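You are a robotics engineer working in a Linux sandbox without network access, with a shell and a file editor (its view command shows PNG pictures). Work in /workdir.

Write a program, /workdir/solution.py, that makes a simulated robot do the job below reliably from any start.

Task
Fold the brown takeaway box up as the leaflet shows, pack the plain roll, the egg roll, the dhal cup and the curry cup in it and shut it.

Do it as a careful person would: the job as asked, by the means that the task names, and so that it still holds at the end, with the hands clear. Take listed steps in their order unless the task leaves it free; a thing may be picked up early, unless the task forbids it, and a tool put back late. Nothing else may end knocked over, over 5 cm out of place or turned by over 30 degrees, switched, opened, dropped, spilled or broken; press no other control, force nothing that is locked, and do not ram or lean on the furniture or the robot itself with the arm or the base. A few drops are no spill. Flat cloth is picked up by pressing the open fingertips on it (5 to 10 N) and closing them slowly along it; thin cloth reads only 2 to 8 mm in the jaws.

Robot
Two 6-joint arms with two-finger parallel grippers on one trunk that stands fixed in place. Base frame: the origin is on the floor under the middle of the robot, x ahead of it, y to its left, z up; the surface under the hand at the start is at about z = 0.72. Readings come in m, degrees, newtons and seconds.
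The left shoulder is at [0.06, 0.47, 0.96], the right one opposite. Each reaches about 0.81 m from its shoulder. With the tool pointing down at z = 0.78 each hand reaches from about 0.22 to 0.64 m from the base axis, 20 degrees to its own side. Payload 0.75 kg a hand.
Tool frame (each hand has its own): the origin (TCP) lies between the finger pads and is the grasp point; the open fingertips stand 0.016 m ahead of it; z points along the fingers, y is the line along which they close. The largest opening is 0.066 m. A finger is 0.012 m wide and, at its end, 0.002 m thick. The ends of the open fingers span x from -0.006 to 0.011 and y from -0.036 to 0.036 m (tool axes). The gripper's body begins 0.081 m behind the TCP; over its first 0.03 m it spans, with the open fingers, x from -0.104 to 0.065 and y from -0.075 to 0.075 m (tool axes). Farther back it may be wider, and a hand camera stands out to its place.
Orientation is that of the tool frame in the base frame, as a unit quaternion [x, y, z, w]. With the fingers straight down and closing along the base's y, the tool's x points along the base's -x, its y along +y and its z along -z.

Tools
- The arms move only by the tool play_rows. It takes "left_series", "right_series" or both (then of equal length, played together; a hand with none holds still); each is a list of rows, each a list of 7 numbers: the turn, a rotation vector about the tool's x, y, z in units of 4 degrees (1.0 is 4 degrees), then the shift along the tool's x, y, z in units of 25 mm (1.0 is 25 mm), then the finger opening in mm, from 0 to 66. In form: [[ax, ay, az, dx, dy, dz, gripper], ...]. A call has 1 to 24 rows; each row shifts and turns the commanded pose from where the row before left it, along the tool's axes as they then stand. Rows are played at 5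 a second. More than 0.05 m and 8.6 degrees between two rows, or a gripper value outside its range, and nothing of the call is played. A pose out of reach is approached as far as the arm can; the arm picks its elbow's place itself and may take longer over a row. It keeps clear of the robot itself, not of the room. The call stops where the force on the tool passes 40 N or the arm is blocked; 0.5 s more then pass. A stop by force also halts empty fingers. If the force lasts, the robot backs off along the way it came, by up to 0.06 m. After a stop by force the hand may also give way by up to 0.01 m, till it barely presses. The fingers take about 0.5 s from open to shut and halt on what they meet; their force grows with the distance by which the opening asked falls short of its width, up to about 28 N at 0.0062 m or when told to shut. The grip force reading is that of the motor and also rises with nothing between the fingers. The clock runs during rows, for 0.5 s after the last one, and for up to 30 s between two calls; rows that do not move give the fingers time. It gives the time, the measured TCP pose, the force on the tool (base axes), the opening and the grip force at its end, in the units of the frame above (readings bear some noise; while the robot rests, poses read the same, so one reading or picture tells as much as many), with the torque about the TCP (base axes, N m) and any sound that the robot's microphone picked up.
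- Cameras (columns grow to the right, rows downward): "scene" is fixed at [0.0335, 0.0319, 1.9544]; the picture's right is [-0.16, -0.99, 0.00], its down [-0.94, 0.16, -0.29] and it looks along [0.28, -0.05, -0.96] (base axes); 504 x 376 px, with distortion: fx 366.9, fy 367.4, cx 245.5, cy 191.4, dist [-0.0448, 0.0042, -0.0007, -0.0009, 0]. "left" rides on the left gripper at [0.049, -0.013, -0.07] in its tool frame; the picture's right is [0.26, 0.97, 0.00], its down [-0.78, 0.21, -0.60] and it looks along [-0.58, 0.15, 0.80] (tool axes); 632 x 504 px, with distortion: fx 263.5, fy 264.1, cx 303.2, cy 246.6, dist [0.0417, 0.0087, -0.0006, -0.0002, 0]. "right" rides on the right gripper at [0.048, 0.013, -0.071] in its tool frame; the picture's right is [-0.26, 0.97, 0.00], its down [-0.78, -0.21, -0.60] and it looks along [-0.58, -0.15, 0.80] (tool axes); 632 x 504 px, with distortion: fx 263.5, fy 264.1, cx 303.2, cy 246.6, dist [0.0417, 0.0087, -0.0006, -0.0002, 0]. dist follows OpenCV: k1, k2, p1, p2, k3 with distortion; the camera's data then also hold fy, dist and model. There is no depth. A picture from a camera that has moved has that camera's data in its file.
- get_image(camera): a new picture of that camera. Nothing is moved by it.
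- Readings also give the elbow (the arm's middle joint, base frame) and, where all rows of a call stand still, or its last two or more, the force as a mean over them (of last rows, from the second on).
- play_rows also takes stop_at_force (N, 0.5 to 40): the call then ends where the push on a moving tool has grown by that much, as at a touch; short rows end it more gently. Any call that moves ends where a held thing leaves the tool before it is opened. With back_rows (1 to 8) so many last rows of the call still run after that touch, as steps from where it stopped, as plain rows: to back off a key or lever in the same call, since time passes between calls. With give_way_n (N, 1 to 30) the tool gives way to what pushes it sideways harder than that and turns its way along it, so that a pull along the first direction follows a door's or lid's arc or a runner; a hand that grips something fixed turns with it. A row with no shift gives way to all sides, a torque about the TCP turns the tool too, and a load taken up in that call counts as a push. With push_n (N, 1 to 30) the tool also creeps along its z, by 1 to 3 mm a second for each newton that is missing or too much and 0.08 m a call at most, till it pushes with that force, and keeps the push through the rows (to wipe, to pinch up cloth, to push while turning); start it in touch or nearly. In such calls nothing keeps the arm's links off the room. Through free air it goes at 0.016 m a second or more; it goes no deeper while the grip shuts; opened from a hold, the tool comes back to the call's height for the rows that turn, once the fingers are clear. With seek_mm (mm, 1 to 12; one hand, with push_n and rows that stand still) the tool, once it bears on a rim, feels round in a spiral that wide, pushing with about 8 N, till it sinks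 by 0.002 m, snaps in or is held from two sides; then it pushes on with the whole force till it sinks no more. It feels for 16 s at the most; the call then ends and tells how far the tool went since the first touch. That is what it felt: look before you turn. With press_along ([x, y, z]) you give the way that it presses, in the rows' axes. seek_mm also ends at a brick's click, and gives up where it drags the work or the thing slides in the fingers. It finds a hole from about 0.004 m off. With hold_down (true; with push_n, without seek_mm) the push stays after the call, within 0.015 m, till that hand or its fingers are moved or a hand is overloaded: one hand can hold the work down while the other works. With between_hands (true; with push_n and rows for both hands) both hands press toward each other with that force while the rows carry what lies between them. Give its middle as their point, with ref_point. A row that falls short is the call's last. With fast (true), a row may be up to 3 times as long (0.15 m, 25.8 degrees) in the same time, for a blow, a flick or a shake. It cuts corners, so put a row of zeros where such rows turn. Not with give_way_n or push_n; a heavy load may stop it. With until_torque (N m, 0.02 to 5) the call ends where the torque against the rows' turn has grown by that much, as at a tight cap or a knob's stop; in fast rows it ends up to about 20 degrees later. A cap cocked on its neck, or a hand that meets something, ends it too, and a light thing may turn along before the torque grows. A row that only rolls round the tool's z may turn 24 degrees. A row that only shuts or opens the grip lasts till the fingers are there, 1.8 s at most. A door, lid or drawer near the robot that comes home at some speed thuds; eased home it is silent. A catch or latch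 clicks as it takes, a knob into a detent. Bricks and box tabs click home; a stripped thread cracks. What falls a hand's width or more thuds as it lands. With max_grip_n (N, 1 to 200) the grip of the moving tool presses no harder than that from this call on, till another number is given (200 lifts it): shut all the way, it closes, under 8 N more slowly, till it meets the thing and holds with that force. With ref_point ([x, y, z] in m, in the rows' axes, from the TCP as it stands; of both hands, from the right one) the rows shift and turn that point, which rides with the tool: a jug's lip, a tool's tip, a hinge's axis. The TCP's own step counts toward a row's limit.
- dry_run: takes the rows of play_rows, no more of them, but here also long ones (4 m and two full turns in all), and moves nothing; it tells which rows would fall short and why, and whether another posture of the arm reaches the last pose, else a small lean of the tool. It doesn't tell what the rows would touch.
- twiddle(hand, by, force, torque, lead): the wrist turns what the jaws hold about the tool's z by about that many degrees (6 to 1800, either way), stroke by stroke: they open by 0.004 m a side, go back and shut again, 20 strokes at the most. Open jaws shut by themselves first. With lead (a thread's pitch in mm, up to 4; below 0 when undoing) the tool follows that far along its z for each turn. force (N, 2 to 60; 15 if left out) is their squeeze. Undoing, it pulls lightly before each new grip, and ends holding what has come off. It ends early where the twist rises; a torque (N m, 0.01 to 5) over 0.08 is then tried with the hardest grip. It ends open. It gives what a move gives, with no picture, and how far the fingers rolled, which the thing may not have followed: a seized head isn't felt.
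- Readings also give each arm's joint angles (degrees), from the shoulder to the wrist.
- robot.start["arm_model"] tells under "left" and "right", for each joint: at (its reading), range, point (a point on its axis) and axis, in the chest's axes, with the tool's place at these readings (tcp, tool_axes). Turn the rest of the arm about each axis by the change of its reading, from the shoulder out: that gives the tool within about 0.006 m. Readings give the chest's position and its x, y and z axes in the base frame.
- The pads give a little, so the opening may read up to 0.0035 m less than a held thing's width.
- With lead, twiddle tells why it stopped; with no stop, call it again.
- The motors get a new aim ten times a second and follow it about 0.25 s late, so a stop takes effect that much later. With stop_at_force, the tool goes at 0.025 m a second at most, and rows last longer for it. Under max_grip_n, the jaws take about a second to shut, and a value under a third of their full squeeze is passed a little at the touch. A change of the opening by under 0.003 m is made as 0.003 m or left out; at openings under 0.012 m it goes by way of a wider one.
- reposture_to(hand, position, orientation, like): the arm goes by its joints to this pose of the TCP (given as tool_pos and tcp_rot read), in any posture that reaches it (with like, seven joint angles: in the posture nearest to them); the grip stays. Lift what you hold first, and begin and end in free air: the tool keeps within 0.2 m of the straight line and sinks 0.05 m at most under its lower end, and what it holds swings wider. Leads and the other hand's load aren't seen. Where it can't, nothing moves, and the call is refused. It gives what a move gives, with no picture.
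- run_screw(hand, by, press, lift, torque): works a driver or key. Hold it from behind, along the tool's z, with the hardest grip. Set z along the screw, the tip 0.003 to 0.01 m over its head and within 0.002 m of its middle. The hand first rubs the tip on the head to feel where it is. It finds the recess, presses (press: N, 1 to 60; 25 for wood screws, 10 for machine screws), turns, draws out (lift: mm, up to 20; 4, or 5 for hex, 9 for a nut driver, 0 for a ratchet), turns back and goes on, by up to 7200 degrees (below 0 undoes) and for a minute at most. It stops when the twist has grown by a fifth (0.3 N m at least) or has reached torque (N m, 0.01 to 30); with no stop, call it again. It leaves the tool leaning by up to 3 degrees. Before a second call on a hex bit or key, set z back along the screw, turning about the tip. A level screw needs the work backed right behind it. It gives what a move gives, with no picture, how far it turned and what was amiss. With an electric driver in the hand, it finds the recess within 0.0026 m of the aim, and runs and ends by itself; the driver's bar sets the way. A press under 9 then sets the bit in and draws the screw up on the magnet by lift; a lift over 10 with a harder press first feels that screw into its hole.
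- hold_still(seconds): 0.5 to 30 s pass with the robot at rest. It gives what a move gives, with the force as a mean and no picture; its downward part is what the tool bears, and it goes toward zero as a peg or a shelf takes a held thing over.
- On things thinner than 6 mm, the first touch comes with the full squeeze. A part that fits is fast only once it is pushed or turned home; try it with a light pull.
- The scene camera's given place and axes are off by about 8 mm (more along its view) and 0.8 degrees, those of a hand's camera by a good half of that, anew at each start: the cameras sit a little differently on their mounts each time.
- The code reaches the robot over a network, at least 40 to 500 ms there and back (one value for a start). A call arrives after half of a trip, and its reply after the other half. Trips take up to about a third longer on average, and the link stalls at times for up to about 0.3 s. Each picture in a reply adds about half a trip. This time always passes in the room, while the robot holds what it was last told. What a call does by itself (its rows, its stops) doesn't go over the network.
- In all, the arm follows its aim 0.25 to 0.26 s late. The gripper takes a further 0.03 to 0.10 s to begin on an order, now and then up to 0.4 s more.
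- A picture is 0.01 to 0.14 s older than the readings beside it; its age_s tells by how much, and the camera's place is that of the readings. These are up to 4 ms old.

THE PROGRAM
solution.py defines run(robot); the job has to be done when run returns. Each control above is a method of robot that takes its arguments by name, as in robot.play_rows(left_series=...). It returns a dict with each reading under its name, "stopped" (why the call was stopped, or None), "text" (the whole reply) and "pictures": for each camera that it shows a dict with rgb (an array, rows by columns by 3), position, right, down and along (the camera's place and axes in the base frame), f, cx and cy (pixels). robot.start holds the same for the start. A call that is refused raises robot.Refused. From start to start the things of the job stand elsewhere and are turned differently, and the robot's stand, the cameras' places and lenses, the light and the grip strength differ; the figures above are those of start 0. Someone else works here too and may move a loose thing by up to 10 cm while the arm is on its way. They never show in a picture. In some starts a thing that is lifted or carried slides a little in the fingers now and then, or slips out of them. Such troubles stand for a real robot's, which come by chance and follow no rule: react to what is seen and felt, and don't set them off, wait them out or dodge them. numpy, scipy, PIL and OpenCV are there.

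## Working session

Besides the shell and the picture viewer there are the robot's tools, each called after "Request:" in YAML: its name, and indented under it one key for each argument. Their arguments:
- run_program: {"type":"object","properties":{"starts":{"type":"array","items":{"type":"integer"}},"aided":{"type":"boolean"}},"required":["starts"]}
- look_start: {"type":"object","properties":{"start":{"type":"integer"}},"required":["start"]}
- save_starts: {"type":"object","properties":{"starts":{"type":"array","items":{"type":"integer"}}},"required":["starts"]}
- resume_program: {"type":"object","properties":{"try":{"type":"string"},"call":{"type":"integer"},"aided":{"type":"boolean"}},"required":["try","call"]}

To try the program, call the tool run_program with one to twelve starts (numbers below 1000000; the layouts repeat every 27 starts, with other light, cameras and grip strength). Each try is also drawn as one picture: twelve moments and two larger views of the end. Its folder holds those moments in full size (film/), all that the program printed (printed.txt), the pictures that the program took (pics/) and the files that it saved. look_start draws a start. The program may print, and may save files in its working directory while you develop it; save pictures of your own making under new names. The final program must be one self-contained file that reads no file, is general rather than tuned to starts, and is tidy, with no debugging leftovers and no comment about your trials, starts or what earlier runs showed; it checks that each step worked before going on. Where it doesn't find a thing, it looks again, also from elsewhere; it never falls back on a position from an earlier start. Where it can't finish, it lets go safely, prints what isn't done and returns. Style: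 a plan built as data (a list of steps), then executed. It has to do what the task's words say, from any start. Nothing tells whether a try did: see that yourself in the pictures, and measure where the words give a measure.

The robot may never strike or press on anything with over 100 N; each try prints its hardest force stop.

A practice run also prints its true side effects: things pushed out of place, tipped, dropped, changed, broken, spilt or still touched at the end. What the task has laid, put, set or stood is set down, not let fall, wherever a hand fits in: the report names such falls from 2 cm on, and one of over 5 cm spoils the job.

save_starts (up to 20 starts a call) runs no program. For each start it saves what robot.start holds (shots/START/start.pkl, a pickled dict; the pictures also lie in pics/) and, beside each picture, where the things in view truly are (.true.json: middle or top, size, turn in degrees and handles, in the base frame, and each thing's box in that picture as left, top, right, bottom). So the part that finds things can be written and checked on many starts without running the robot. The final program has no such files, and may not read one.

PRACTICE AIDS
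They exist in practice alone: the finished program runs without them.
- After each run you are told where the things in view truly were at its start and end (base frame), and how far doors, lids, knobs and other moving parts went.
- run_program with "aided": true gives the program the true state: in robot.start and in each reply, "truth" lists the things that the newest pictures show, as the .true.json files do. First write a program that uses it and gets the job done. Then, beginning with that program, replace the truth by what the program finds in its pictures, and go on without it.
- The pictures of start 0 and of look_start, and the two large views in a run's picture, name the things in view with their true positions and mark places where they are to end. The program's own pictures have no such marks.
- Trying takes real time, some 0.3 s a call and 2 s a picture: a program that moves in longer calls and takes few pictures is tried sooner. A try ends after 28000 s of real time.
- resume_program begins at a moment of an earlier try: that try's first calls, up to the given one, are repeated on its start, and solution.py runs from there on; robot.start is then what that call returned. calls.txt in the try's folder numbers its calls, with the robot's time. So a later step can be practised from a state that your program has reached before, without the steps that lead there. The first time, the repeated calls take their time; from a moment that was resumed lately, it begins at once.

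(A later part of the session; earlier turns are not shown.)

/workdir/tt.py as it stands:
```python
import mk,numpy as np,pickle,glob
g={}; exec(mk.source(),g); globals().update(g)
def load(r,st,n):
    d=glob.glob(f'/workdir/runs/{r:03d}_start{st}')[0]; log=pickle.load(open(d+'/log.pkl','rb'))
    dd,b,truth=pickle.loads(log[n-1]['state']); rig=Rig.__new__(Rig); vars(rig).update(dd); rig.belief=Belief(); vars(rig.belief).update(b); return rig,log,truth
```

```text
truly, at the start (base frame, m): brown takeaway box middle [0.413, 0.18, 0.721], turned 3.0 degrees; plain roll middle [0.54, -0.065, 0.733], turned -95.0 degrees; brown takeaway box inside top [0.412, 0.182, 0.723], turned 3.0 degrees; egg roll middle [0.553, -0.131, 0.733], turned -87.0 degrees; dhal cup middle [0.377, -0.052, 0.734], turned -148.0 degrees; curry cup middle [0.437, -0.142, 0.734], turned 111.0 degrees; brown takeaway box inner wall middle [0.421, 0.013, 0.721], turned to -0.0 degrees (shut 90.0, open 0.0); brown takeaway box wall top middle [0.42, 0.042, 0.721], turned to -0.0 degrees (shut 90.0, open 0.0); brown takeaway box front wall middle [0.418, 0.072, 0.721], turned to -0.0 degrees (shut 90.0, open 0.0); folded orange t-shirt middle [0.519, -0.372, 0.749], turned -89.0 degrees; brown takeaway box left side middle [0.29, 0.174, 0.721], turned to -0.0 degrees (shut 90.0, open 0.0); brown takeaway box left front ear middle [0.295, 0.066, 0.721], turned to -0.0 degrees (shut 90.0, open 0.0); folded orange t-shirt middle [0.526, -0.369, 0.729], turned -91.0 degrees; brown takeaway box left back ear middle [0.284, 0.281, 0.721], turned to 0.0 degrees (shut 90.0, open 0.0); brown takeaway box right front ear middle [0.541, 0.079, 0.721], turned to -0.0 degrees (shut 90.0, open 0.0); brown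 takeaway box back wall middle [0.407, 0.288, 0.721], turned to -0.0 degrees (shut 90.0, open 0.0)
truly, at the end (base frame, m): yellow day tag middle [0.252, 0.643, 0.748], turned -90.0 degrees; blue tub lid middle [0.445, 0.66, 0.736], turned 0.0 degrees; peg holder middle [0.252, 0.685, 0.729], turned -90.0 degrees; folded orange t-shirt middle [0.519, -0.372, 0.749], turned -89.0 degrees; folded orange t-shirt middle [0.526, -0.369, 0.729], turned -91.0 degrees; long divider middle [0.321, 0.91, 0.743], turned -90.0 degrees; short divider middle [0.285, 0.91, 0.743], turned -90.0 degrees; divider rack middle [0.285, 0.91, 0.729], turned -90.0 degrees; brown takeaway box back wall middle [0.423, 0.234, 0.748], turned to 87.7 degrees (shut 90.0, open 0.0)
truly, parts that move: brown takeaway box inner wall turns from 90 (shut) to 0 (open) degrees: -0 at the start, -0 to 109.6 on the way, 97.9 at the end; brown takeaway box wall top turns from 90 (shut) to 0 (open) degrees: -0 at the start, -0 to 98.4 on the way, 81.2 at the end; brown takeaway box front wall turns from 90 (shut) to 0 (open) degrees: -0 at the start, -0 to 90.6 on the way, 89.5 at the end; brown takeaway box left side turns from 90 (shut) to 0 (open) degrees: -0 at the start, -0.1 to 140.8 on the way, 89.7 at the end; brown takeaway box left front ear turns from 90 (shut) to 0 (open) degrees: -0 at the start, -12.8 to 152.7 on the way, 89.6 at the end; brown takeaway box left back ear turns from 90 (shut) to 0 (open) degrees: 0 at the start, -12.8 to 150.1 on the way, 89.5 at the end; brown takeaway box right front ear turns from 90 (shut) to 0 (open) degrees: -0 at the start, -6.9 to 144.5 on the way, 89.6 at the end; brown takeaway box back wall turns from 90 (shut) to 0 (open) degrees: -0 at the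 start, -2 to 90.5 on the way, 87.7 at the end

start 77: the program ran to its end; ended at 1577 s after 698 calls; force stops 0; side effects: none; picture: runs/092_start77/film.png
truly, at the start (base frame, m): brown takeaway box middle [0.489, 0.261, 0.721], turned -9.0 degrees; plain roll middle [0.577, 0.01, 0.733], turned 86.0 degrees; brown takeaway box inside top [0.489, 0.262, 0.723], turned -9.0 degrees; egg roll middle [0.589, -0.076, 0.733], turned -81.0 degrees; dhal cup middle [0.335, -0.068, 0.734], turned -118.0 degrees; curry cup middle [0.459, -0.063, 0.734], turned 50.0 degrees; brown takeaway box left side middle [0.367, 0.28, 0.721], turned to 0.0 degrees (shut 90.0, open 0.0); brown takeaway box left front ear middle [0.351, 0.173, 0.721], turned to -0.0 degrees (shut 90.0, open 0.0); brown takeaway box left back ear middle [0.384, 0.386, 0.721], turned to 0.0 degrees (shut 90.0, open 0.0); brown takeaway box front wall middle [0.473, 0.154, 0.721], turned to -0.0 degrees (shut 90.0, open 0.0); brown takeaway box wall top middle [0.468, 0.124, 0.721], turned to -0.0 degrees (shut 90.0, open 0.0); brown takeaway box back wall middle [0.506, 0.368, 0.721], turned to -0.0 degrees (shut 90.0, open 0.0); brown takeaway box inner wall middle [0.463, 0.095, 0.721], turned to -0.0 degrees (shut 90.0, open 0.0); brown takeaway box right side middle [0.611, 0.242, 0.721], turned to 0.0 degrees (shut 90.0, open 0.0); brown takeaway box left lid wing middle [0.411, 0.49, 0.721], turned to 0.0 degrees (shut 90.0, open 0.0); brown takeaway box right front ear middle [0.594, 0.136, 0.721], turned to -0.0 degrees (shut 90.0, open 0.0)
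truly, at the end (base frame, m): brown takeaway box middle [0.419, 0.157, 0.721], turned -1.0 degrees; yellow day tag middle [0.252, 0.693, 0.748], turned -90.0 degrees; blue tub lid middle [0.445, 0.71, 0.736], turned 0.0 degrees; peg holder middle [0.252, 0.735, 0.729], turned -90.0 degrees; folded orange t-shirt middle [0.519, -0.322, 0.749], turned -89.0 degrees; folded orange t-shirt middle [0.526, -0.319, 0.729], turned -91.0 degrees; brown takeaway box back wall middle [0.421, 0.24, 0.748], turned to 87.9 degrees (shut 90.0, open 0.0)
truly, parts that move: brown takeaway box left side turns from 90 (shut) to 0 (open) degrees: 0 at the start, 0 to 140.9 on the way, 89.7 at the end; brown takeaway box left front ear turns from 90 (shut) to 0 (open) degrees: -0 at the start, -12.9 to 151.8 on the way, 89.6 at the end; brown takeaway box left back ear turns from 90 (shut) to 0 (open) degrees: 0 at the start, -12.9 to 144 on the way, 89.5 at the end; brown takeaway box front wall turns from 90 (shut) to 0 (open) degrees: -0 at the start, -0.1 to 90.6 on the way, 89.5 at the end; brown takeaway box wall top turns from 90 (shut) to 0 (open) degrees: -0 at the start, -0 to 98 on the way, 82.8 at the end; brown takeaway box back wall turns from 90 (shut) to 0 (open) degrees: -0 at the start, -2 to 90.5 on the way, 87.9 at the end; brown takeaway box inner wall turns from 90 (shut) to 0 (open) degrees: -0 at the start, -0 to 108.6 on the way, 96.4 at the end; brown takeaway box right side turns from 90 (shut) to 0 (open) degrees: 0 at the start, 0 to 137.4 on the way, 89.7 at the end

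start 78: the program ran to its end; ended at 1587 s after 638 calls; force stops 0; side effects: none; picture: runs/092_start78/film.png
truly, at the start (base frame, m): brown takeaway box middle [0.436, 0.309, 0.721], turned -18.0 degrees; plain roll middle [0.583, 0.122, 0.733], turned -89.0 degrees; brown takeaway box inside top [0.436, 0.311, 0.723], turned -18.0 degrees; egg roll middle [0.538, 0.034, 0.733], turned -108.0 degrees; dhal cup middle [0.327, 0.014, 0.734], turned 168.0 degrees; curry cup middle [0.401, 0.029, 0.734], turned -173.0 degrees; brown takeaway box left side middle [0.319, 0.348, 0.721], turned to 0.0 degrees (shut 90.0, open 0.0); brown takeaway box back wall middle [0.47, 0.412, 0.721], turned to -0.0 degrees (shut 90.0, open 0.0); brown takeaway box front wall middle [0.402, 0.206, 0.721], turned to -0.0 degrees (shut 90.0, open 0.0); brown takeaway box left back ear middle [0.353, 0.45, 0.721], turned to 0.0 degrees (shut 90.0, open 0.0); brown takeaway box wall top middle [0.392, 0.178, 0.721], turned to -0.0 degrees (shut 90.0, open 0.0); brown takeaway box left front ear middle [0.285, 0.246, 0.721], turned to -0.0 degrees (shut 90.0, open 0.0); brown takeaway box right side middle [0.553, 0.27, 0.721], turned to 0.0 degrees (shut 90.0, open 0.0); brown takeaway box inner wall middle [0.383, 0.15, 0.721], turned to -0.0 degrees (shut 90.0, open 0.0); brown takeaway box right back ear middle [0.587, 0.372, 0.721], turned to 0.0 degrees (shut 90.0, open 0.0); brown takeaway box right front ear middle [0.518, 0.168, 0.721], turned to -0.0 degrees (shut 90.0, open 0.0)
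truly, at the end (base frame, m): brown takeaway box middle [0.419, 0.16, 0.721], turned 0.0 degrees; blue tub lid middle [0.445, 0.81, 0.736], turned 0.0 degrees; brown takeaway box back wall middle [0.42, 0.242, 0.748], turned to 87.8 degrees (shut 90.0, open 0.0)
truly, parts that move: brown takeaway box left side turns from 90 (shut) to 0 (open) degrees: 0 at the start, 0 to 140.3 on the way, 89.7 at the end; brown takeaway box back wall turns from 90 (shut) to 0 (open) degrees: -0 at the start, -2 to 90.5 on the way, 87.8 at the end; brown takeaway box front wall turns from 90 (shut) to 0 (open) degrees: -0 at the start, -0 to 90.6 on the way, 89.5 at the end; brown takeaway box left back ear turns from 90 (shut) to 0 (open) degrees: 0 at the start, -11.6 to 145 on the way, 89.8 at the end; brown takeaway box wall top turns from 90 (shut) to 0 (open) degrees: -0 at the start, -0 to 98.2 on the way, 81.4 at the end; brown takeaway box left front ear turns from 90 (shut) to 0 (open) degrees: -0 at the start, -11.7 to 148.4 on the way, 89.6 at the end; brown takeaway box right side turns from 90 (shut) to 0 (open) degrees: 0 at the start, 0 to 137.4 on the way, 89.7 at the end; brown takeaway box inner wall turns from 90 (shut) to 0 (open) degrees: -0 at the start, -0 to 108.5 on the way, 97.8 at the end

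start 79: the program ran to its end; ended at 1666 s after 682 calls; force stops 1, the hardest at 47 N; side effects: none; picture: runs/092_start79/film.png
truly, at the start (base frame, m): brown takeaway box middle [0.463, 0.152, 0.721], turned 15.0 degrees; plain roll middle [0.565, -0.051, 0.733], turned -90.0 degrees; brown takeaway box inside top [0.462, 0.154, 0.723], turned 15.0 degrees; egg roll middle [0.476, -0.16, 0.733], turned -92.0 degrees; dhal cup middle [0.364, -0.063, 0.734], turned 105.0 degrees; curry cup middle [0.35, -0.146, 0.734], turned -71.0 degrees; brown takeaway box left side middle [0.344, 0.121, 0.721], turned to 0.0 degrees (shut 90.0, open 0.0); brown takeaway box left front ear middle [0.372, 0.017, 0.721], turned to -0.0 degrees (shut 90.0, open 0.0); brown takeaway box left back ear middle [0.316, 0.224, 0.721], turned to 0.0 degrees (shut 90.0, open 0.0); brown takeaway box back wall middle [0.435, 0.257, 0.721], turned to -0.0 degrees (shut 90.0, open 0.0); brown takeaway box inner wall middle [0.506, -0.009, 0.721], turned to -0.0 degrees (shut 90.0, open 0.0); brown takeaway box wall top middle [0.499, 0.019, 0.721], turned to -0.0 degrees (shut 90.0, open 0.0); brown takeaway box left lid wing middle [0.299, 0.331, 0.721], turned to 0.0 degrees (shut 90.0, open 0.0); brown takeaway box front wall middle [0.491, 0.048, 0.721], turned to -0.0 degrees (shut 90.0, open 0.0); brown takeaway box lid middle [0.408, 0.357, 0.721], turned to 0.0 degrees (shut 90.0, open 0.0); folded orange t-shirt middle [0.519, -0.372, 0.749], turned -89.0 degrees
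truly, at the end (base frame, m): yellow day tag middle [0.252, 0.643, 0.748], turned -90.0 degrees; blue tub lid middle [0.445, 0.66, 0.736], turned 0.0 degrees; peg holder middle [0.252, 0.685, 0.729], turned -90.0 degrees; folded orange t-shirt middle [0.519, -0.372, 0.749], turned -89.0 degrees; folded orange t-shirt middle [0.526, -0.369, 0.729], turned -91.0 degrees; long divider middle [0.321, 0.91, 0.743], turned -90.0 degrees; short divider middle [0.285, 0.91, 0.743], turned -90.0 degrees; short divider middle [0.249, 0.91, 0.743], turned -90.0 degrees; divider rack middle [0.285, 0.91, 0.729], turned -90.0 degrees; brown takeaway box back wall middle [0.415, 0.232, 0.748], turned to 87.9 degrees (shut 90.0, open 0.0)
truly, parts that move: brown takeaway box left side turns from 90 (shut) to 0 (open) degrees: 0 at the start, 0 to 143.4 on the way, 89.7 at the end; brown takeaway box left front ear turns from 90 (shut) to 0 (open) degrees: -0 at the start, -20 to 151.9 on the way, 89.6 at the end; brown takeaway box left back ear turns from 90 (shut) to 0 (open) degrees: 0 at the start, -19.9 to 147 on the way, 89.5 at the end; brown takeaway box back wall turns from 90 (shut) to 0 (open) degrees: -0 at the start, -2 to 90.5 on the way, 87.9 at the end; brown takeaway box inner wall turns from 90 (shut) to 0 (open) degrees: -0 at the start, -0 to 108.4 on the way, 96.3 at the end; brown takeaway box wall top turns from 90 (shut) to 0 (open) degrees: -0 at the start, -0 to 98 on the way, 82.8 at the end; brown takeaway box left lid wing turns from 90 (shut) to 0 (open) degrees: 0 at the start, 0 to 160.6 on the way, 93.7 at the end; brown takeaway box front wall turns from 90 (shut) to 0 (open) degrees: -0 at the start, -0 to 90.6 on the way, 89.5 at the end

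start 80: the program ran to its end; ended at 1619 s after 683 calls; force stops 0; side effects: none; picture: runs/092_start80/film.png
truly, at the start (base frame, m): brown takeaway box middle [0.439, 0.21, 0.721], turned -5.0 degrees; plain roll middle [0.555, -0.058, 0.733], turned -84.0 degrees; brown takeaway box inside top [0.439, 0.212, 0.723], turned -5.0 degrees; egg roll middle [0.57, -0.137, 0.733], turned -74.0 degrees; dhal cup middle [0.291, -0.088, 0.734], turned 126.0 degrees; curry cup middle [0.393, -0.086, 0.734], turned -130.0 degrees; brown takeaway box back wall middle [0.449, 0.318, 0.721], turned to -0.0 degrees (shut 90.0, open 0.0); brown takeaway box right back ear middle [0.571, 0.306, 0.721], turned to 0.0 degrees (shut 90.0, open 0.0); brown takeaway box lid middle [0.458, 0.42, 0.721], turned to 0.0 degrees (shut 90.0, open 0.0); brown takeaway box right side middle [0.562, 0.199, 0.721], turned to 0.0 degrees (shut 90.0, open 0.0); brown takeaway box left back ear middle [0.326, 0.328, 0.721], turned to 0.0 degrees (shut 90.0, open 0.0); brown takeaway box right lid wing middle [0.57, 0.414, 0.721], turned to 0.0 degrees (shut 90.0, open 0.0); brown takeaway box left side middle [0.316, 0.221, 0.721], turned to 0.0 degrees (shut 90.0, open 0.0); brown takeaway box left lid wing middle [0.346, 0.434, 0.721], turned to 0.0 degrees (shut 90.0, open 0.0); brown takeaway box front wall middle [0.429, 0.102, 0.721], turned to -0.0 degrees (shut 90.0, open 0.0); brown takeaway box right front ear middle [0.552, 0.092, 0.721], turned to -0.0 degrees (shut 90.0, open 0.0)
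truly, at the end (base frame, m): blue tub lid middle [0.395, 0.66, 0.736], turned 0.0 degrees; peg holder middle [0.202, 0.685, 0.729], turned -90.0 degrees; folded orange t-shirt middle [0.469, -0.372, 0.749], turned -89.0 degrees; folded orange t-shirt middle [0.476, -0.369, 0.729], turned -91.0 degrees; long divider middle [0.271, 0.91, 0.743], turned -90.0 degrees; short divider middle [0.235, 0.91, 0.743], turned -90.0 degrees; short divider middle [0.199, 0.91, 0.743], turned -90.0 degrees; brown takeaway box back wall middle [0.42, 0.239, 0.748], turned to 87.8 degrees (shut 90.0, open 0.0); divider rack middle [0.235, 0.91, 0.729], turned -90.0 degrees
truly, parts that move: brown takeaway box back wall turns from 90 (shut) to 0 (open) degrees: -0 at the start, -1.9 to 90.5 on the way, 87.8 at the end; brown takeaway box right back ear turns from 90 (shut) to 0 (open) degrees: 0 at the start, -7.2 to 152.4 on the way, 89.8 at the end; brown takeaway box lid turns from 90 (shut) to 0 (open) degrees: 0 at the start, -0.8 to 94.7 on the way, 94.7 at the end; brown takeaway box right side turns from 90 (shut) to 0 (open) degrees: 0 at the start, 0 to 138.2 on the way, 89.7 at the end; brown takeaway box left back ear turns from 90 (shut) to 0 (open) degrees: 0 at the start, -10.1 to 146.5 on the way, 89.7 at the end; brown takeaway box right lid wing turns from 90 (shut) to 0 (open) degrees: 0 at the start, 0 to 162.6 on the way, 94.9 at the end; brown takeaway box left side turns from 90 (shut) to 0 (open) degrees: 0 at the start, 0 to 139.6 on the way, 89.7 at the end; brown takeaway box left lid wing turns from 90 (shut) to 0 (open) degrees: 0 at the start, 0 to 161.9 on the way, 95.1 at the end

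start 81: the program ran to its end; ended at 1582 s after 692 calls; force stops 0; side effects: none; picture: runs/092_start81/film.png
truly, at the start (base frame, m): brown takeaway box middle [0.371, 0.312, 0.721], turned 9.0 degrees; plain roll middle [0.619, 0.075, 0.733], turned 6.0 degrees; brown takeaway box inside top [0.371, 0.314, 0.723], turned 9.0 degrees; egg roll middle [0.47, -0.033, 0.733], turned -77.0 degrees; dhal cup middle [0.456, 0.054, 0.734], turned -112.0 degrees; curry cup middle [0.315, 0.034, 0.734], turned -126.0 degrees; brown takeaway box inner wall middle [0.398, 0.147, 0.721], turned to -0.0 degrees (shut 90.0, open 0.0); brown takeaway box wall top middle [0.393, 0.176, 0.721], turned to -0.0 degrees (shut 90.0, open 0.0); brown takeaway box left front ear middle [0.267, 0.187, 0.721], turned to -0.0 degrees (shut 90.0, open 0.0); brown takeaway box front wall middle [0.388, 0.205, 0.721], turned to -0.0 degrees (shut 90.0, open 0.0); brown takeaway box right side middle [0.493, 0.332, 0.721], turned to 0.0 degrees (shut 90.0, open 0.0); brown takeaway box back wall middle [0.354, 0.419, 0.721], turned to -0.0 degrees (shut 90.0, open 0.0); folded orange t-shirt middle [0.469, -0.272, 0.749], turned -89.0 degrees; brown takeaway box right front ear middle [0.51, 0.226, 0.721], turned to -0.0 degrees (shut 90.0, open 0.0); brown takeaway box right back ear middle [0.475, 0.438, 0.721], turned to 0.0 degrees (shut 90.0, open 0.0); folded orange t-shirt middle [0.476, -0.269, 0.729], turned -91.0 degrees
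truly, at the end (base frame, m): brown takeaway box middle [0.418, 0.157, 0.721], turned 0.0 degrees; brown takeaway box inside top [0.418, 0.159, 0.723], turned 0.0 degrees; yellow day tag middle [0.202, 0.743, 0.748], turned -90.0 degrees; blue tub lid middle [0.395, 0.76, 0.736], turned 0.0 degrees; peg holder middle [0.202, 0.785, 0.729], turned -90.0 degrees; folded orange t-shirt middle [0.469, -0.272, 0.749], turned -89.0 degrees; folded orange t-shirt middle [0.476, -0.269, 0.729], turned -91.0 degrees; brown takeaway box back wall middle [0.418, 0.24, 0.748], turned to 87.8 degrees (shut 90.0, open 0.0)
truly, parts that move: brown takeaway box inner wall turns from 90 (shut) to 0 (open) degrees: -0 at the start, -0 to 108.7 on the way, 96.5 at the end; brown takeaway box wall top turns from 90 (shut) to 0 (open) degrees: -0 at the start, -0 to 98.1 on the way, 82.7 at the end; brown takeaway box left front ear turns from 90 (shut) to 0 (open) degrees: -0 at the start, -4.5 to 150.7 on the way, 89.6 at the end; brown takeaway box front wall turns from 90 (shut) to 0 (open) degrees: -0 at the start, -0 to 90.6 on the way, 89.5 at the end; brown takeaway box right side turns from 90 (shut) to 0 (open) degrees: 0 at the start, 0 to 140.2 on the way, 89.7 at the end; brown takeaway box back wall turns from 90 (shut) to 0 (open) degrees: -0 at the start, -2 to 90.5 on the way, 87.8 at the end; brown takeaway box right front ear turns from 90 (shut) to 0 (open) degrees: -0 at the start, -10.9 to 146.7 on the way, 89.6 at the end; brown takeaway box right back ear turns from 90 (shut) to 0 (open) degrees: 0 at the start, -10.9 to 149.4 on the way, 89.8 at the end

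start 83: the program ran to its end; ended at 1535 s after 656 calls; force stops 0; side effects: none; picture: runs/092_start83/film.png
truly, at the start (base frame, m): brown takeaway box middle [0.425, 0.294, 0.721], turned -15.0 degrees; plain roll middle [0.527, 0.008, 0.733], turned -86.0 degrees; brown takeaway box inside top [0.425, 0.296, 0.723], turned -15.0 degrees; egg roll middle [0.525, -0.091, 0.733], turned -77.0 degrees; dhal cup middle [0.389, -0.043, 0.734], turned -53.0 degrees; curry cup middle [0.303, -0.014, 0.734], turned 124.0 degrees; brown takeaway box back wall middle [0.453, 0.399, 0.721], turned to -0.0 degrees (shut 90.0, open 0.0); brown takeaway box left side middle [0.306, 0.326, 0.721], turned to 0.0 degrees (shut 90.0, open 0.0); brown takeaway box left back ear middle [0.334, 0.43, 0.721], turned to 0.0 degrees (shut 90.0, open 0.0); folded orange t-shirt middle [0.469, -0.322, 0.749], turned -89.0 degrees; brown takeaway box lid middle [0.479, 0.499, 0.721], turned to 0.0 degrees (shut 90.0, open 0.0); folded orange t-shirt middle [0.476, -0.319, 0.729], turned -91.0 degrees; brown takeaway box front wall middle [0.397, 0.19, 0.721], turned to -0.0 degrees (shut 90.0, open 0.0); brown takeaway box left lid wing middle [0.372, 0.531, 0.721], turned to 0.0 degrees (shut 90.0, open 0.0); brown takeaway box left front ear middle [0.278, 0.222, 0.721], turned to -0.0 degrees (shut 90.0, open 0.0); brown takeaway box right side middle [0.544, 0.263, 0.721], turned to 0.0 degrees (shut 90.0, open 0.0)
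truly, at the end (base frame, m): yellow day tag middle [0.202, 0.693, 0.748], turned -90.0 degrees; blue tub lid middle [0.395, 0.71, 0.736], turned 0.0 degrees; peg holder middle [0.202, 0.735, 0.729], turned -90.0 degrees; folded orange t-shirt middle [0.469, -0.322, 0.749], turned -89.0 degrees; folded orange t-shirt middle [0.476, -0.319, 0.729], turned -91.0 degrees; brown takeaway box back wall middle [0.415, 0.235, 0.748], turned to 87.8 degrees (shut 90.0, open 0.0)
truly, parts that move: brown takeaway box back wall turns from 90 (shut) to 0 (open) degrees: -0 at the start, -2.5 to 90.5 on the way, 87.8 at the end; brown takeaway box left side turns from 90 (shut) to 0 (open) degrees: 0 at the start, 0 to 141.7 on the way, 89.7 at the end; brown takeaway box left back ear turns from 90 (shut) to 0 (open) degrees: 0 at the start, -14.6 to 146.6 on the way, 89.8 at the end; brown takeaway box lid turns from 90 (shut) to 0 (open) degrees: 0 at the start, -1.1 to 94.7 on the way, 94.7 at the end; brown takeaway box front wall turns from 90 (shut) to 0 (open) degrees: -0 at the start, -0 to 90.6 on the way, 89.5 at the end; brown takeaway box left lid wing turns from 90 (shut) to 0 (open) degrees: 0 at the start, 0 to 163 on the way, 95.3 at the end; brown takeaway box left front ear turns from 90 (shut) to 0 (open) degrees: -0 at the start, -14.6 to 152.9 on the way, 89.6 at the end; brown takeaway box right side turns from 90 (shut) to 0 (open) degrees: 0 at the start, 0 to 138.3 on the way, 89.7 at the end

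start 84: the program ran to its end; ended at 1560 s after 653 calls; force stops 1, the hardest at 44 N; side effects: none; picture: runs/092_start84/film.png
truly, at the start (base frame, m): brown takeaway box middle [0.391, 0.299, 0.721], turned -34.0 degrees; plain roll middle [0.515, 0.049, 0.733], turned -90.0 degrees; brown takeaway box inside top [0.392, 0.3, 0.723], turned -34.0 degrees; egg roll middle [0.511, -0.027, 0.733], turned -85.0 degrees; dhal cup middle [0.399, 0.055, 0.734], turned -37.0 degrees; curry cup middle [0.317, 0.047, 0.734], turned -74.0 degrees; brown takeaway box right front ear middle [0.434, 0.141, 0.721], turned to -0.0 degrees (shut 90.0, open 0.0); brown takeaway box inner wall middle [0.298, 0.16, 0.721], turned to -0.0 degrees (shut 90.0, open 0.0); brown takeaway box left side middle [0.289, 0.367, 0.721], turned to 0.0 degrees (shut 90.0, open 0.0); brown takeaway box back wall middle [0.452, 0.389, 0.721], turned to -0.0 degrees (shut 90.0, open 0.0); brown takeaway box wall top middle [0.314, 0.184, 0.721], turned to -0.0 degrees (shut 90.0, open 0.0); brown takeaway box left back ear middle [0.349, 0.457, 0.721], turned to 0.0 degrees (shut 90.0, open 0.0); brown takeaway box front wall middle [0.331, 0.209, 0.721], turned to -0.0 degrees (shut 90.0, open 0.0); brown takeaway box left front ear middle [0.229, 0.278, 0.721], turned to -0.0 degrees (shut 90.0, open 0.0); brown takeaway box right side middle [0.494, 0.23, 0.721], turned to 0.0 degrees (shut 90.0, open 0.0); brown takeaway box right back ear middle [0.554, 0.319, 0.721], turned to 0.0 degrees (shut 90.0, open 0.0)
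truly, at the end (base frame, m): yellow day tag middle [0.202, 0.743, 0.748], turned -90.0 degrees; blue tub lid middle [0.395, 0.76, 0.736], turned 0.0 degrees; peg holder middle [0.202, 0.785, 0.729], turned -90.0 degrees; folded orange t-shirt middle [0.469, -0.272, 0.749], turned -89.0 degrees; folded orange t-shirt middle [0.476, -0.269, 0.729], turned -91.0 degrees; brown takeaway box back wall middle [0.417, 0.247, 0.748], turned to 87.8 degrees (shut 90.0, open 0.0)
truly, parts that move: brown takeaway box right front ear turns from 90 (shut) to 0 (open) degrees: -0 at the start, -13.7 to 148 on the way, 89.6 at the end; brown takeaway box inner wall turns from 90 (shut) to 0 (open) degrees: -0 at the start, -0 to 108.9 on the way, 96.8 at the end; brown takeaway box left side turns from 90 (shut) to 0 (open) degrees: 0 at the start, 0 to 140 on the way, 89.7 at the end; brown takeaway box back wall turns from 90 (shut) to 0 (open) degrees: -0 at the start, -2 to 90.5 on the way, 87.8 at the end; brown takeaway box wall top turns from 90 (shut) to 0 (open) degrees: -0 at the start, -0 to 97.8 on the way, 82.3 at the end; brown takeaway box left back ear turns from 90 (shut) to 0 (open) degrees: 0 at the start, -11.1 to 147.9 on the way, 89.8 at the end; brown takeaway box front wall turns from 90 (shut) to 0 (open) degrees: -0 at the start, -0 to 90.6 on the way, 89.5 at the end; brown takeaway box left front ear turns from 90 (shut) to 0 (open) degrees: -0 at the start, -11.1 to 148.8 on the way, 89.6 at the end

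start 85: the program ran to its end; ended at 1768 s after 701 calls; force stops 0; side effects: none; picture: runs/092_start85/film.png
truly, at the start (base frame, m): brown takeaway box middle [0.427, 0.208, 0.721], turned 36.0 degrees; plain roll middle [0.584, -0.023, 0.733], turned -11.0 degrees; brown takeaway box inside top [0.426, 0.209, 0.723], turned 36.0 degrees; egg roll middle [0.47, -0.137, 0.733], turned -94.0 degrees; dhal cup middle [0.397, -0.042, 0.734], turned -129.0 degrees; curry cup middle [0.335, -0.124, 0.734], turned 81.0 degrees; brown takeaway box left side middle [0.327, 0.135, 0.721], turned to 0.0 degrees (shut 90.0, open 0.0); brown takeaway box left back ear middle [0.264, 0.222, 0.721], turned to 0.0 degrees (shut 90.0, open 0.0); brown takeaway box left front ear middle [0.391, 0.049, 0.721], turned to -0.0 degrees (shut 90.0, open 0.0); brown takeaway box back wall middle [0.363, 0.295, 0.721], turned to -0.0 degrees (shut 90.0, open 0.0); brown takeaway box front wall middle [0.49, 0.12, 0.721], turned to -0.0 degrees (shut 90.0, open 0.0); brown takeaway box wall top middle [0.508, 0.096, 0.721], turned to -0.0 degrees (shut 90.0, open 0.0); brown takeaway box left lid wing middle [0.209, 0.315, 0.721], turned to 0.0 degrees (shut 90.0, open 0.0); brown takeaway box inner wall middle [0.525, 0.073, 0.721], turned to -0.0 degrees (shut 90.0, open 0.0); brown takeaway box lid middle [0.302, 0.379, 0.721], turned to -0.0 degrees (shut 90.0, open 0.0); folded orange t-shirt middle [0.469, -0.372, 0.749], turned -89.0 degrees
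truly, at the end (base frame, m): yellow day tag middle [0.202, 0.643, 0.748], turned -90.0 degrees; blue tub lid middle [0.395, 0.66, 0.736], turned 0.0 degrees; peg holder middle [0.202, 0.685, 0.729], turned -90.0 degrees; folded orange t-shirt middle [0.469, -0.372, 0.749], turned -89.0 degrees; folded orange t-shirt middle [0.476, -0.369, 0.729], turned -91.0 degrees; long divider middle [0.271, 0.91, 0.743], turned -90.0 degrees; short divider middle [0.235, 0.91, 0.743], turned -90.0 degrees; brown takeaway box back wall middle [0.412, 0.243, 0.748], turned to 87.8 degrees (shut 90.0, open 0.0); short divider middle [0.199, 0.91, 0.743], turned -90.0 degrees; divider rack middle [0.235, 0.91, 0.729], turned -90.0 degrees
truly, parts that move: brown takeaway box left side turns from 90 (shut) to 0 (open) degrees: 0 at the start, 0 to 143.4 on the way, 89.7 at the end; brown takeaway box left back ear turns from 90 (shut) to 0 (open) degrees: 0 at the start, -20.1 to 149.1 on the way, 89.8 at the end; brown takeaway box left front ear turns from 90 (shut) to 0 (open) degrees: -0 at the start, -20.1 to 151.4 on the way, 89.6 at the end; brown takeaway box back wall turns from 90 (shut) to 0 (open) degrees: -0 at the start, -2 to 90.5 on the way, 87.8 at the end; brown takeaway box front wall turns from 90 (shut) to 0 (open) degrees: -0 at the start, -0 to 90.6 on the way, 89.5 at the end; brown takeaway box wall top turns from 90 (shut) to 0 (open) degrees: -0 at the start, -0 to 98.3 on the way, 82.5 at the end; brown takeaway box left lid wing turns from 90 (shut) to 0 (open) degrees: 0 at the start, 0 to 161.5 on the way, 94.5 at the end; brown takeaway box inner wall turns from 90 (shut) to 0 (open) degrees: -0 at the start, -0 to 109.1 on the way, 96.6 at the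 end
```

```bash
cd /workdir && for d in runs/092_start*; do echo "-- $d"; grep -nE "^[a-z].*: |^!!|^== end|^The box|^Not done|Traceback" $d/out.txt | cut -c1-200; done; python3 lt.py 92 51 72 78 79
```

```text
-- runs/092_start51
709:shut the lid: the lid has sprung open
747:shut the lid: the lid has sprung open
785:!! <run_path>.Trouble: the lid has sprung open
786:== end (after #745, 2568s) RS=90 LS=90 RFE=90 LFE=90 RBE=88 LBE=87 FW=90 WT=82 IW=97 BW=61 lid=56 RLW=88 LLW=92 LF=-6
-- runs/092_start72
370:fold the wall top and the inner wall over: a move was stopped: stopped in row 2 (left hand): the force on the tool passed its limit at 41 N (the readings are from after the stop); the commanded po
740:The box is folded, packed and shut.
742:== end (after #698, 2387s) RS=90 LS=90 RFE=90 LFE=90 RBE=90 LBE=90 FW=90 WT=81 IW=98 BW=88 lid=95 RLW=94 LLW=95 LF=85
-- runs/092_start75
674:pack the dhal cup: the dhal cup is nowhere to be seen
700:pack the dhal cup: the dhal cup is nowhere to be seen
726:!! <run_path>.Trouble: the dhal cup is nowhere to be seen
727:== end (after #688, 2187s) RS=89 LS=89 RFE=90 LFE=90 RBE=90 LBE=87 FW=90 WT=82 IW=98 BW=35 lid=-1 RLW=94 LLW=95 LF=52
-- runs/092_start76
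722:The box is folded, packed and shut.
724:== end (after #681, 2317s) RS=90 LS=90 RFE=90 LFE=90 RBE=90 LBE=90 FW=90 WT=81 IW=98 BW=88 lid=93 RLW=92 LLW=95 LF=87
-- runs/092_start77
741:The box is folded, packed and shut.
743:== end (after #698, 2321s) RS=90 LS=90 RFE=90 LFE=90 RBE=90 LBE=90 FW=90 WT=83 IW=96 BW=88 lid=95 RLW=95 LLW=95 LF=85
-- runs/092_start78
675:The box is folded, packed and shut.
677:== end (after #638, 2331s) RS=90 LS=90 RFE=90 LFE=90 RBE=90 LBE=90 FW=90 WT=81 IW=98 BW=88 lid=95 RLW=95 LLW=97 LF=85
-- runs/092_start79
721:The box is folded, packed and shut.
723:== end (after #682, 2331s) RS=89 LS=90 RFE=90 LFE=90 RBE=90 LBE=90 FW=90 WT=83 IW=96 BW=88 lid=95 RLW=94 LLW=94 LF=85
-- runs/092_start80
724:The box is folded, packed and shut.
726:== end (after #683, 2405s) RS=90 LS=90 RFE=90 LFE=90 RBE=90 LBE=90 FW=90 WT=82 IW=97 BW=88 lid=95 RLW=95 LLW=95 LF=85
-- runs/092_start81
668:pack the curry cup: the left hand does not reach there
734:The box is folded, packed and shut.
736:== end (after #692, 2336s) RS=90 LS=90 RFE=90 LFE=90 RBE=90 LBE=90 FW=90 WT=83 IW=96 BW=88 lid=95 RLW=95 LLW=95 LF=85
-- runs/092_start83
694:The box is folded, packed and shut.
696:== end (after #656, 2269s) RS=90 LS=90 RFE=90 LFE=90 RBE=90 LBE=90 FW=90 WT=82 IW=98 BW=88 lid=95 RLW=94 LLW=95 LF=85
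-- runs/092_start84
691:The box is folded, packed and shut.
693:== end (after #653, 2269s) RS=90 LS=90 RFE=90 LFE=90 RBE=90 LBE=90 FW=90 WT=82 IW=97 BW=88 lid=95 RLW=93 LLW=95 LF=85
-- runs/092_start85
743:The box is folded, packed and shut.
745:== end (after #701, 2530s) RS=90 LS=90 RFE=90 LFE=90 RBE=90 LBE=90 FW=90 WT=82 IW=97 BW=88 lid=95 RLW=94 LLW=94 LF=85
-- runs/092_start51
#646 tuck  BW 90 lid 64 LF  53 tip  -97,100 | boxerr y  0.7 | l  66, 55 r -155,138 
#647 genex BW 90 lid 64 LF  53 tip  -97,100 | boxerr y  2.3 | l  65, 55 r -156,139 seen 93 61 54
#650 sweep BW 87 lid 66 LF  85 tip  -77, 85 | boxerr y  4.3 | l  65, 54 r  -70,103 
#651 sweep BW 85 lid 71 LF 105 tip  -62, 72 | boxerr y  4.3 | l  65, 54 r  -66, 88 
#652 sweep BW 88 lid 62 LF 115 tip  -54, 86 | boxerr y  6.3 | l  63, 59 r  -62, 89 
#653 sweep BW 90 lid 68 LF 116 tip  -59, 64 | boxerr y  7.3 | l  57, 56 r  -66, 56 
#654 press BW 86 lid 75 LF  65 tip  -91, 72 | boxerr y 14.3 | l  56, 59 r -104, 64 
#655 press BW 86 lid 81 LF  39 tip -105, 69 | boxerr y 12.3 | l  55, 60 r -116, 59 
-- runs/092_start72
#681 tuck  BW 90 lid 54 LF  53 tip  -86,130 | boxerr y -1.7 | l  65, 59 r -157,140 
#682 genex BW 90 lid 54 LF  53 tip  -86,130 | boxerr y -3.1 | l  66, 59 r -156,141 seen 92 52 53
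#685 sweep BW 90 lid 63 LF  83 tip  -81, 86 | boxerr y -2.1 | l  60, 56 r  -72,104 
#686 sweep BW 85 lid 72 LF  97 tip  -68, 71 | boxerr y -3.1 | l  61, 56 r  -66, 91 
#687 sweep BW 87 lid 80 LF 106 tip  -63, 43 | boxerr y -3.1 | l  59, 52 r  -69, 58 
#688 press BW 87 lid 81 LF  93 tip  -73, 41 | boxerr y -3.1 | l  59, 53 r -101, 73 
#689 press BW 88 lid 95 LF  85 tip  -72,  2 | boxerr y -4.1 | l  60, 47 r -101, 73 
-- runs/092_start78
#621 tuck  BW 90 lid 57 LF  53 tip  -90,122 | boxerr y  1.2 | l  62, 60 r -155,137 
#622 genex BW 90 lid 57 LF  53 tip  -90,122 | boxerr y  2.5 | l  61, 60 r -156,137 seen 92 54 52
#625 sweep BW 90 lid 63 LF  83 tip  -80, 87 | boxerr y  4.5 | l  59, 58 r  -72,104 
#626 sweep BW 85 lid 70 LF 102 tip  -64, 74 | boxerr y  4.5 | l  61, 56 r  -66, 91 
#627 sweep BW 90 lid 72 LF 114 tip  -61, 54 | boxerr y  4.5 | l  55, 55 r  -69, 58 
#628 press BW 87 lid 80 LF  93 tip  -73, 44 | boxerr y  4.5 | l  57, 54 r -102, 70 
#629 press BW 88 lid 95 LF  85 tip  -73,  3 | boxerr y  4.5 | l  57, 46 r -102, 70 
-- runs/092_start79
#665 tuck  BW 90 lid 54 LF  53 tip  -87,129 | boxerr y  9.8 | l  65, 59 r -160,137 
#666 genex BW 90 lid 54 LF  53 tip  -87,129 | boxerr y  9.1 | l  66, 59 r -159,137 seen 91 53 49
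#669 sweep BW 90 lid 62 LF  85 tip  -79, 89 | boxerr y 11.1 | l  61, 58 r  -74,104 
#670 sweep BW 85 lid 72 LF 101 tip  -65, 70 | boxerr y 10.1 | l  61, 56 r  -66, 90 
#671 sweep BW 86 lid 80 LF 109 tip  -61, 43 | boxerr y 10.1 | l  59, 54 r  -70, 57 
#672 press BW 87 lid 84 LF  92 tip  -73, 34 | boxerr y 10.1 | l  59, 53 r -100, 71 
#673 press BW 89 lid 93 LF  87 tip  -72,  2 | boxerr y 10.1 | l  58, 49 r -100, 71 
```

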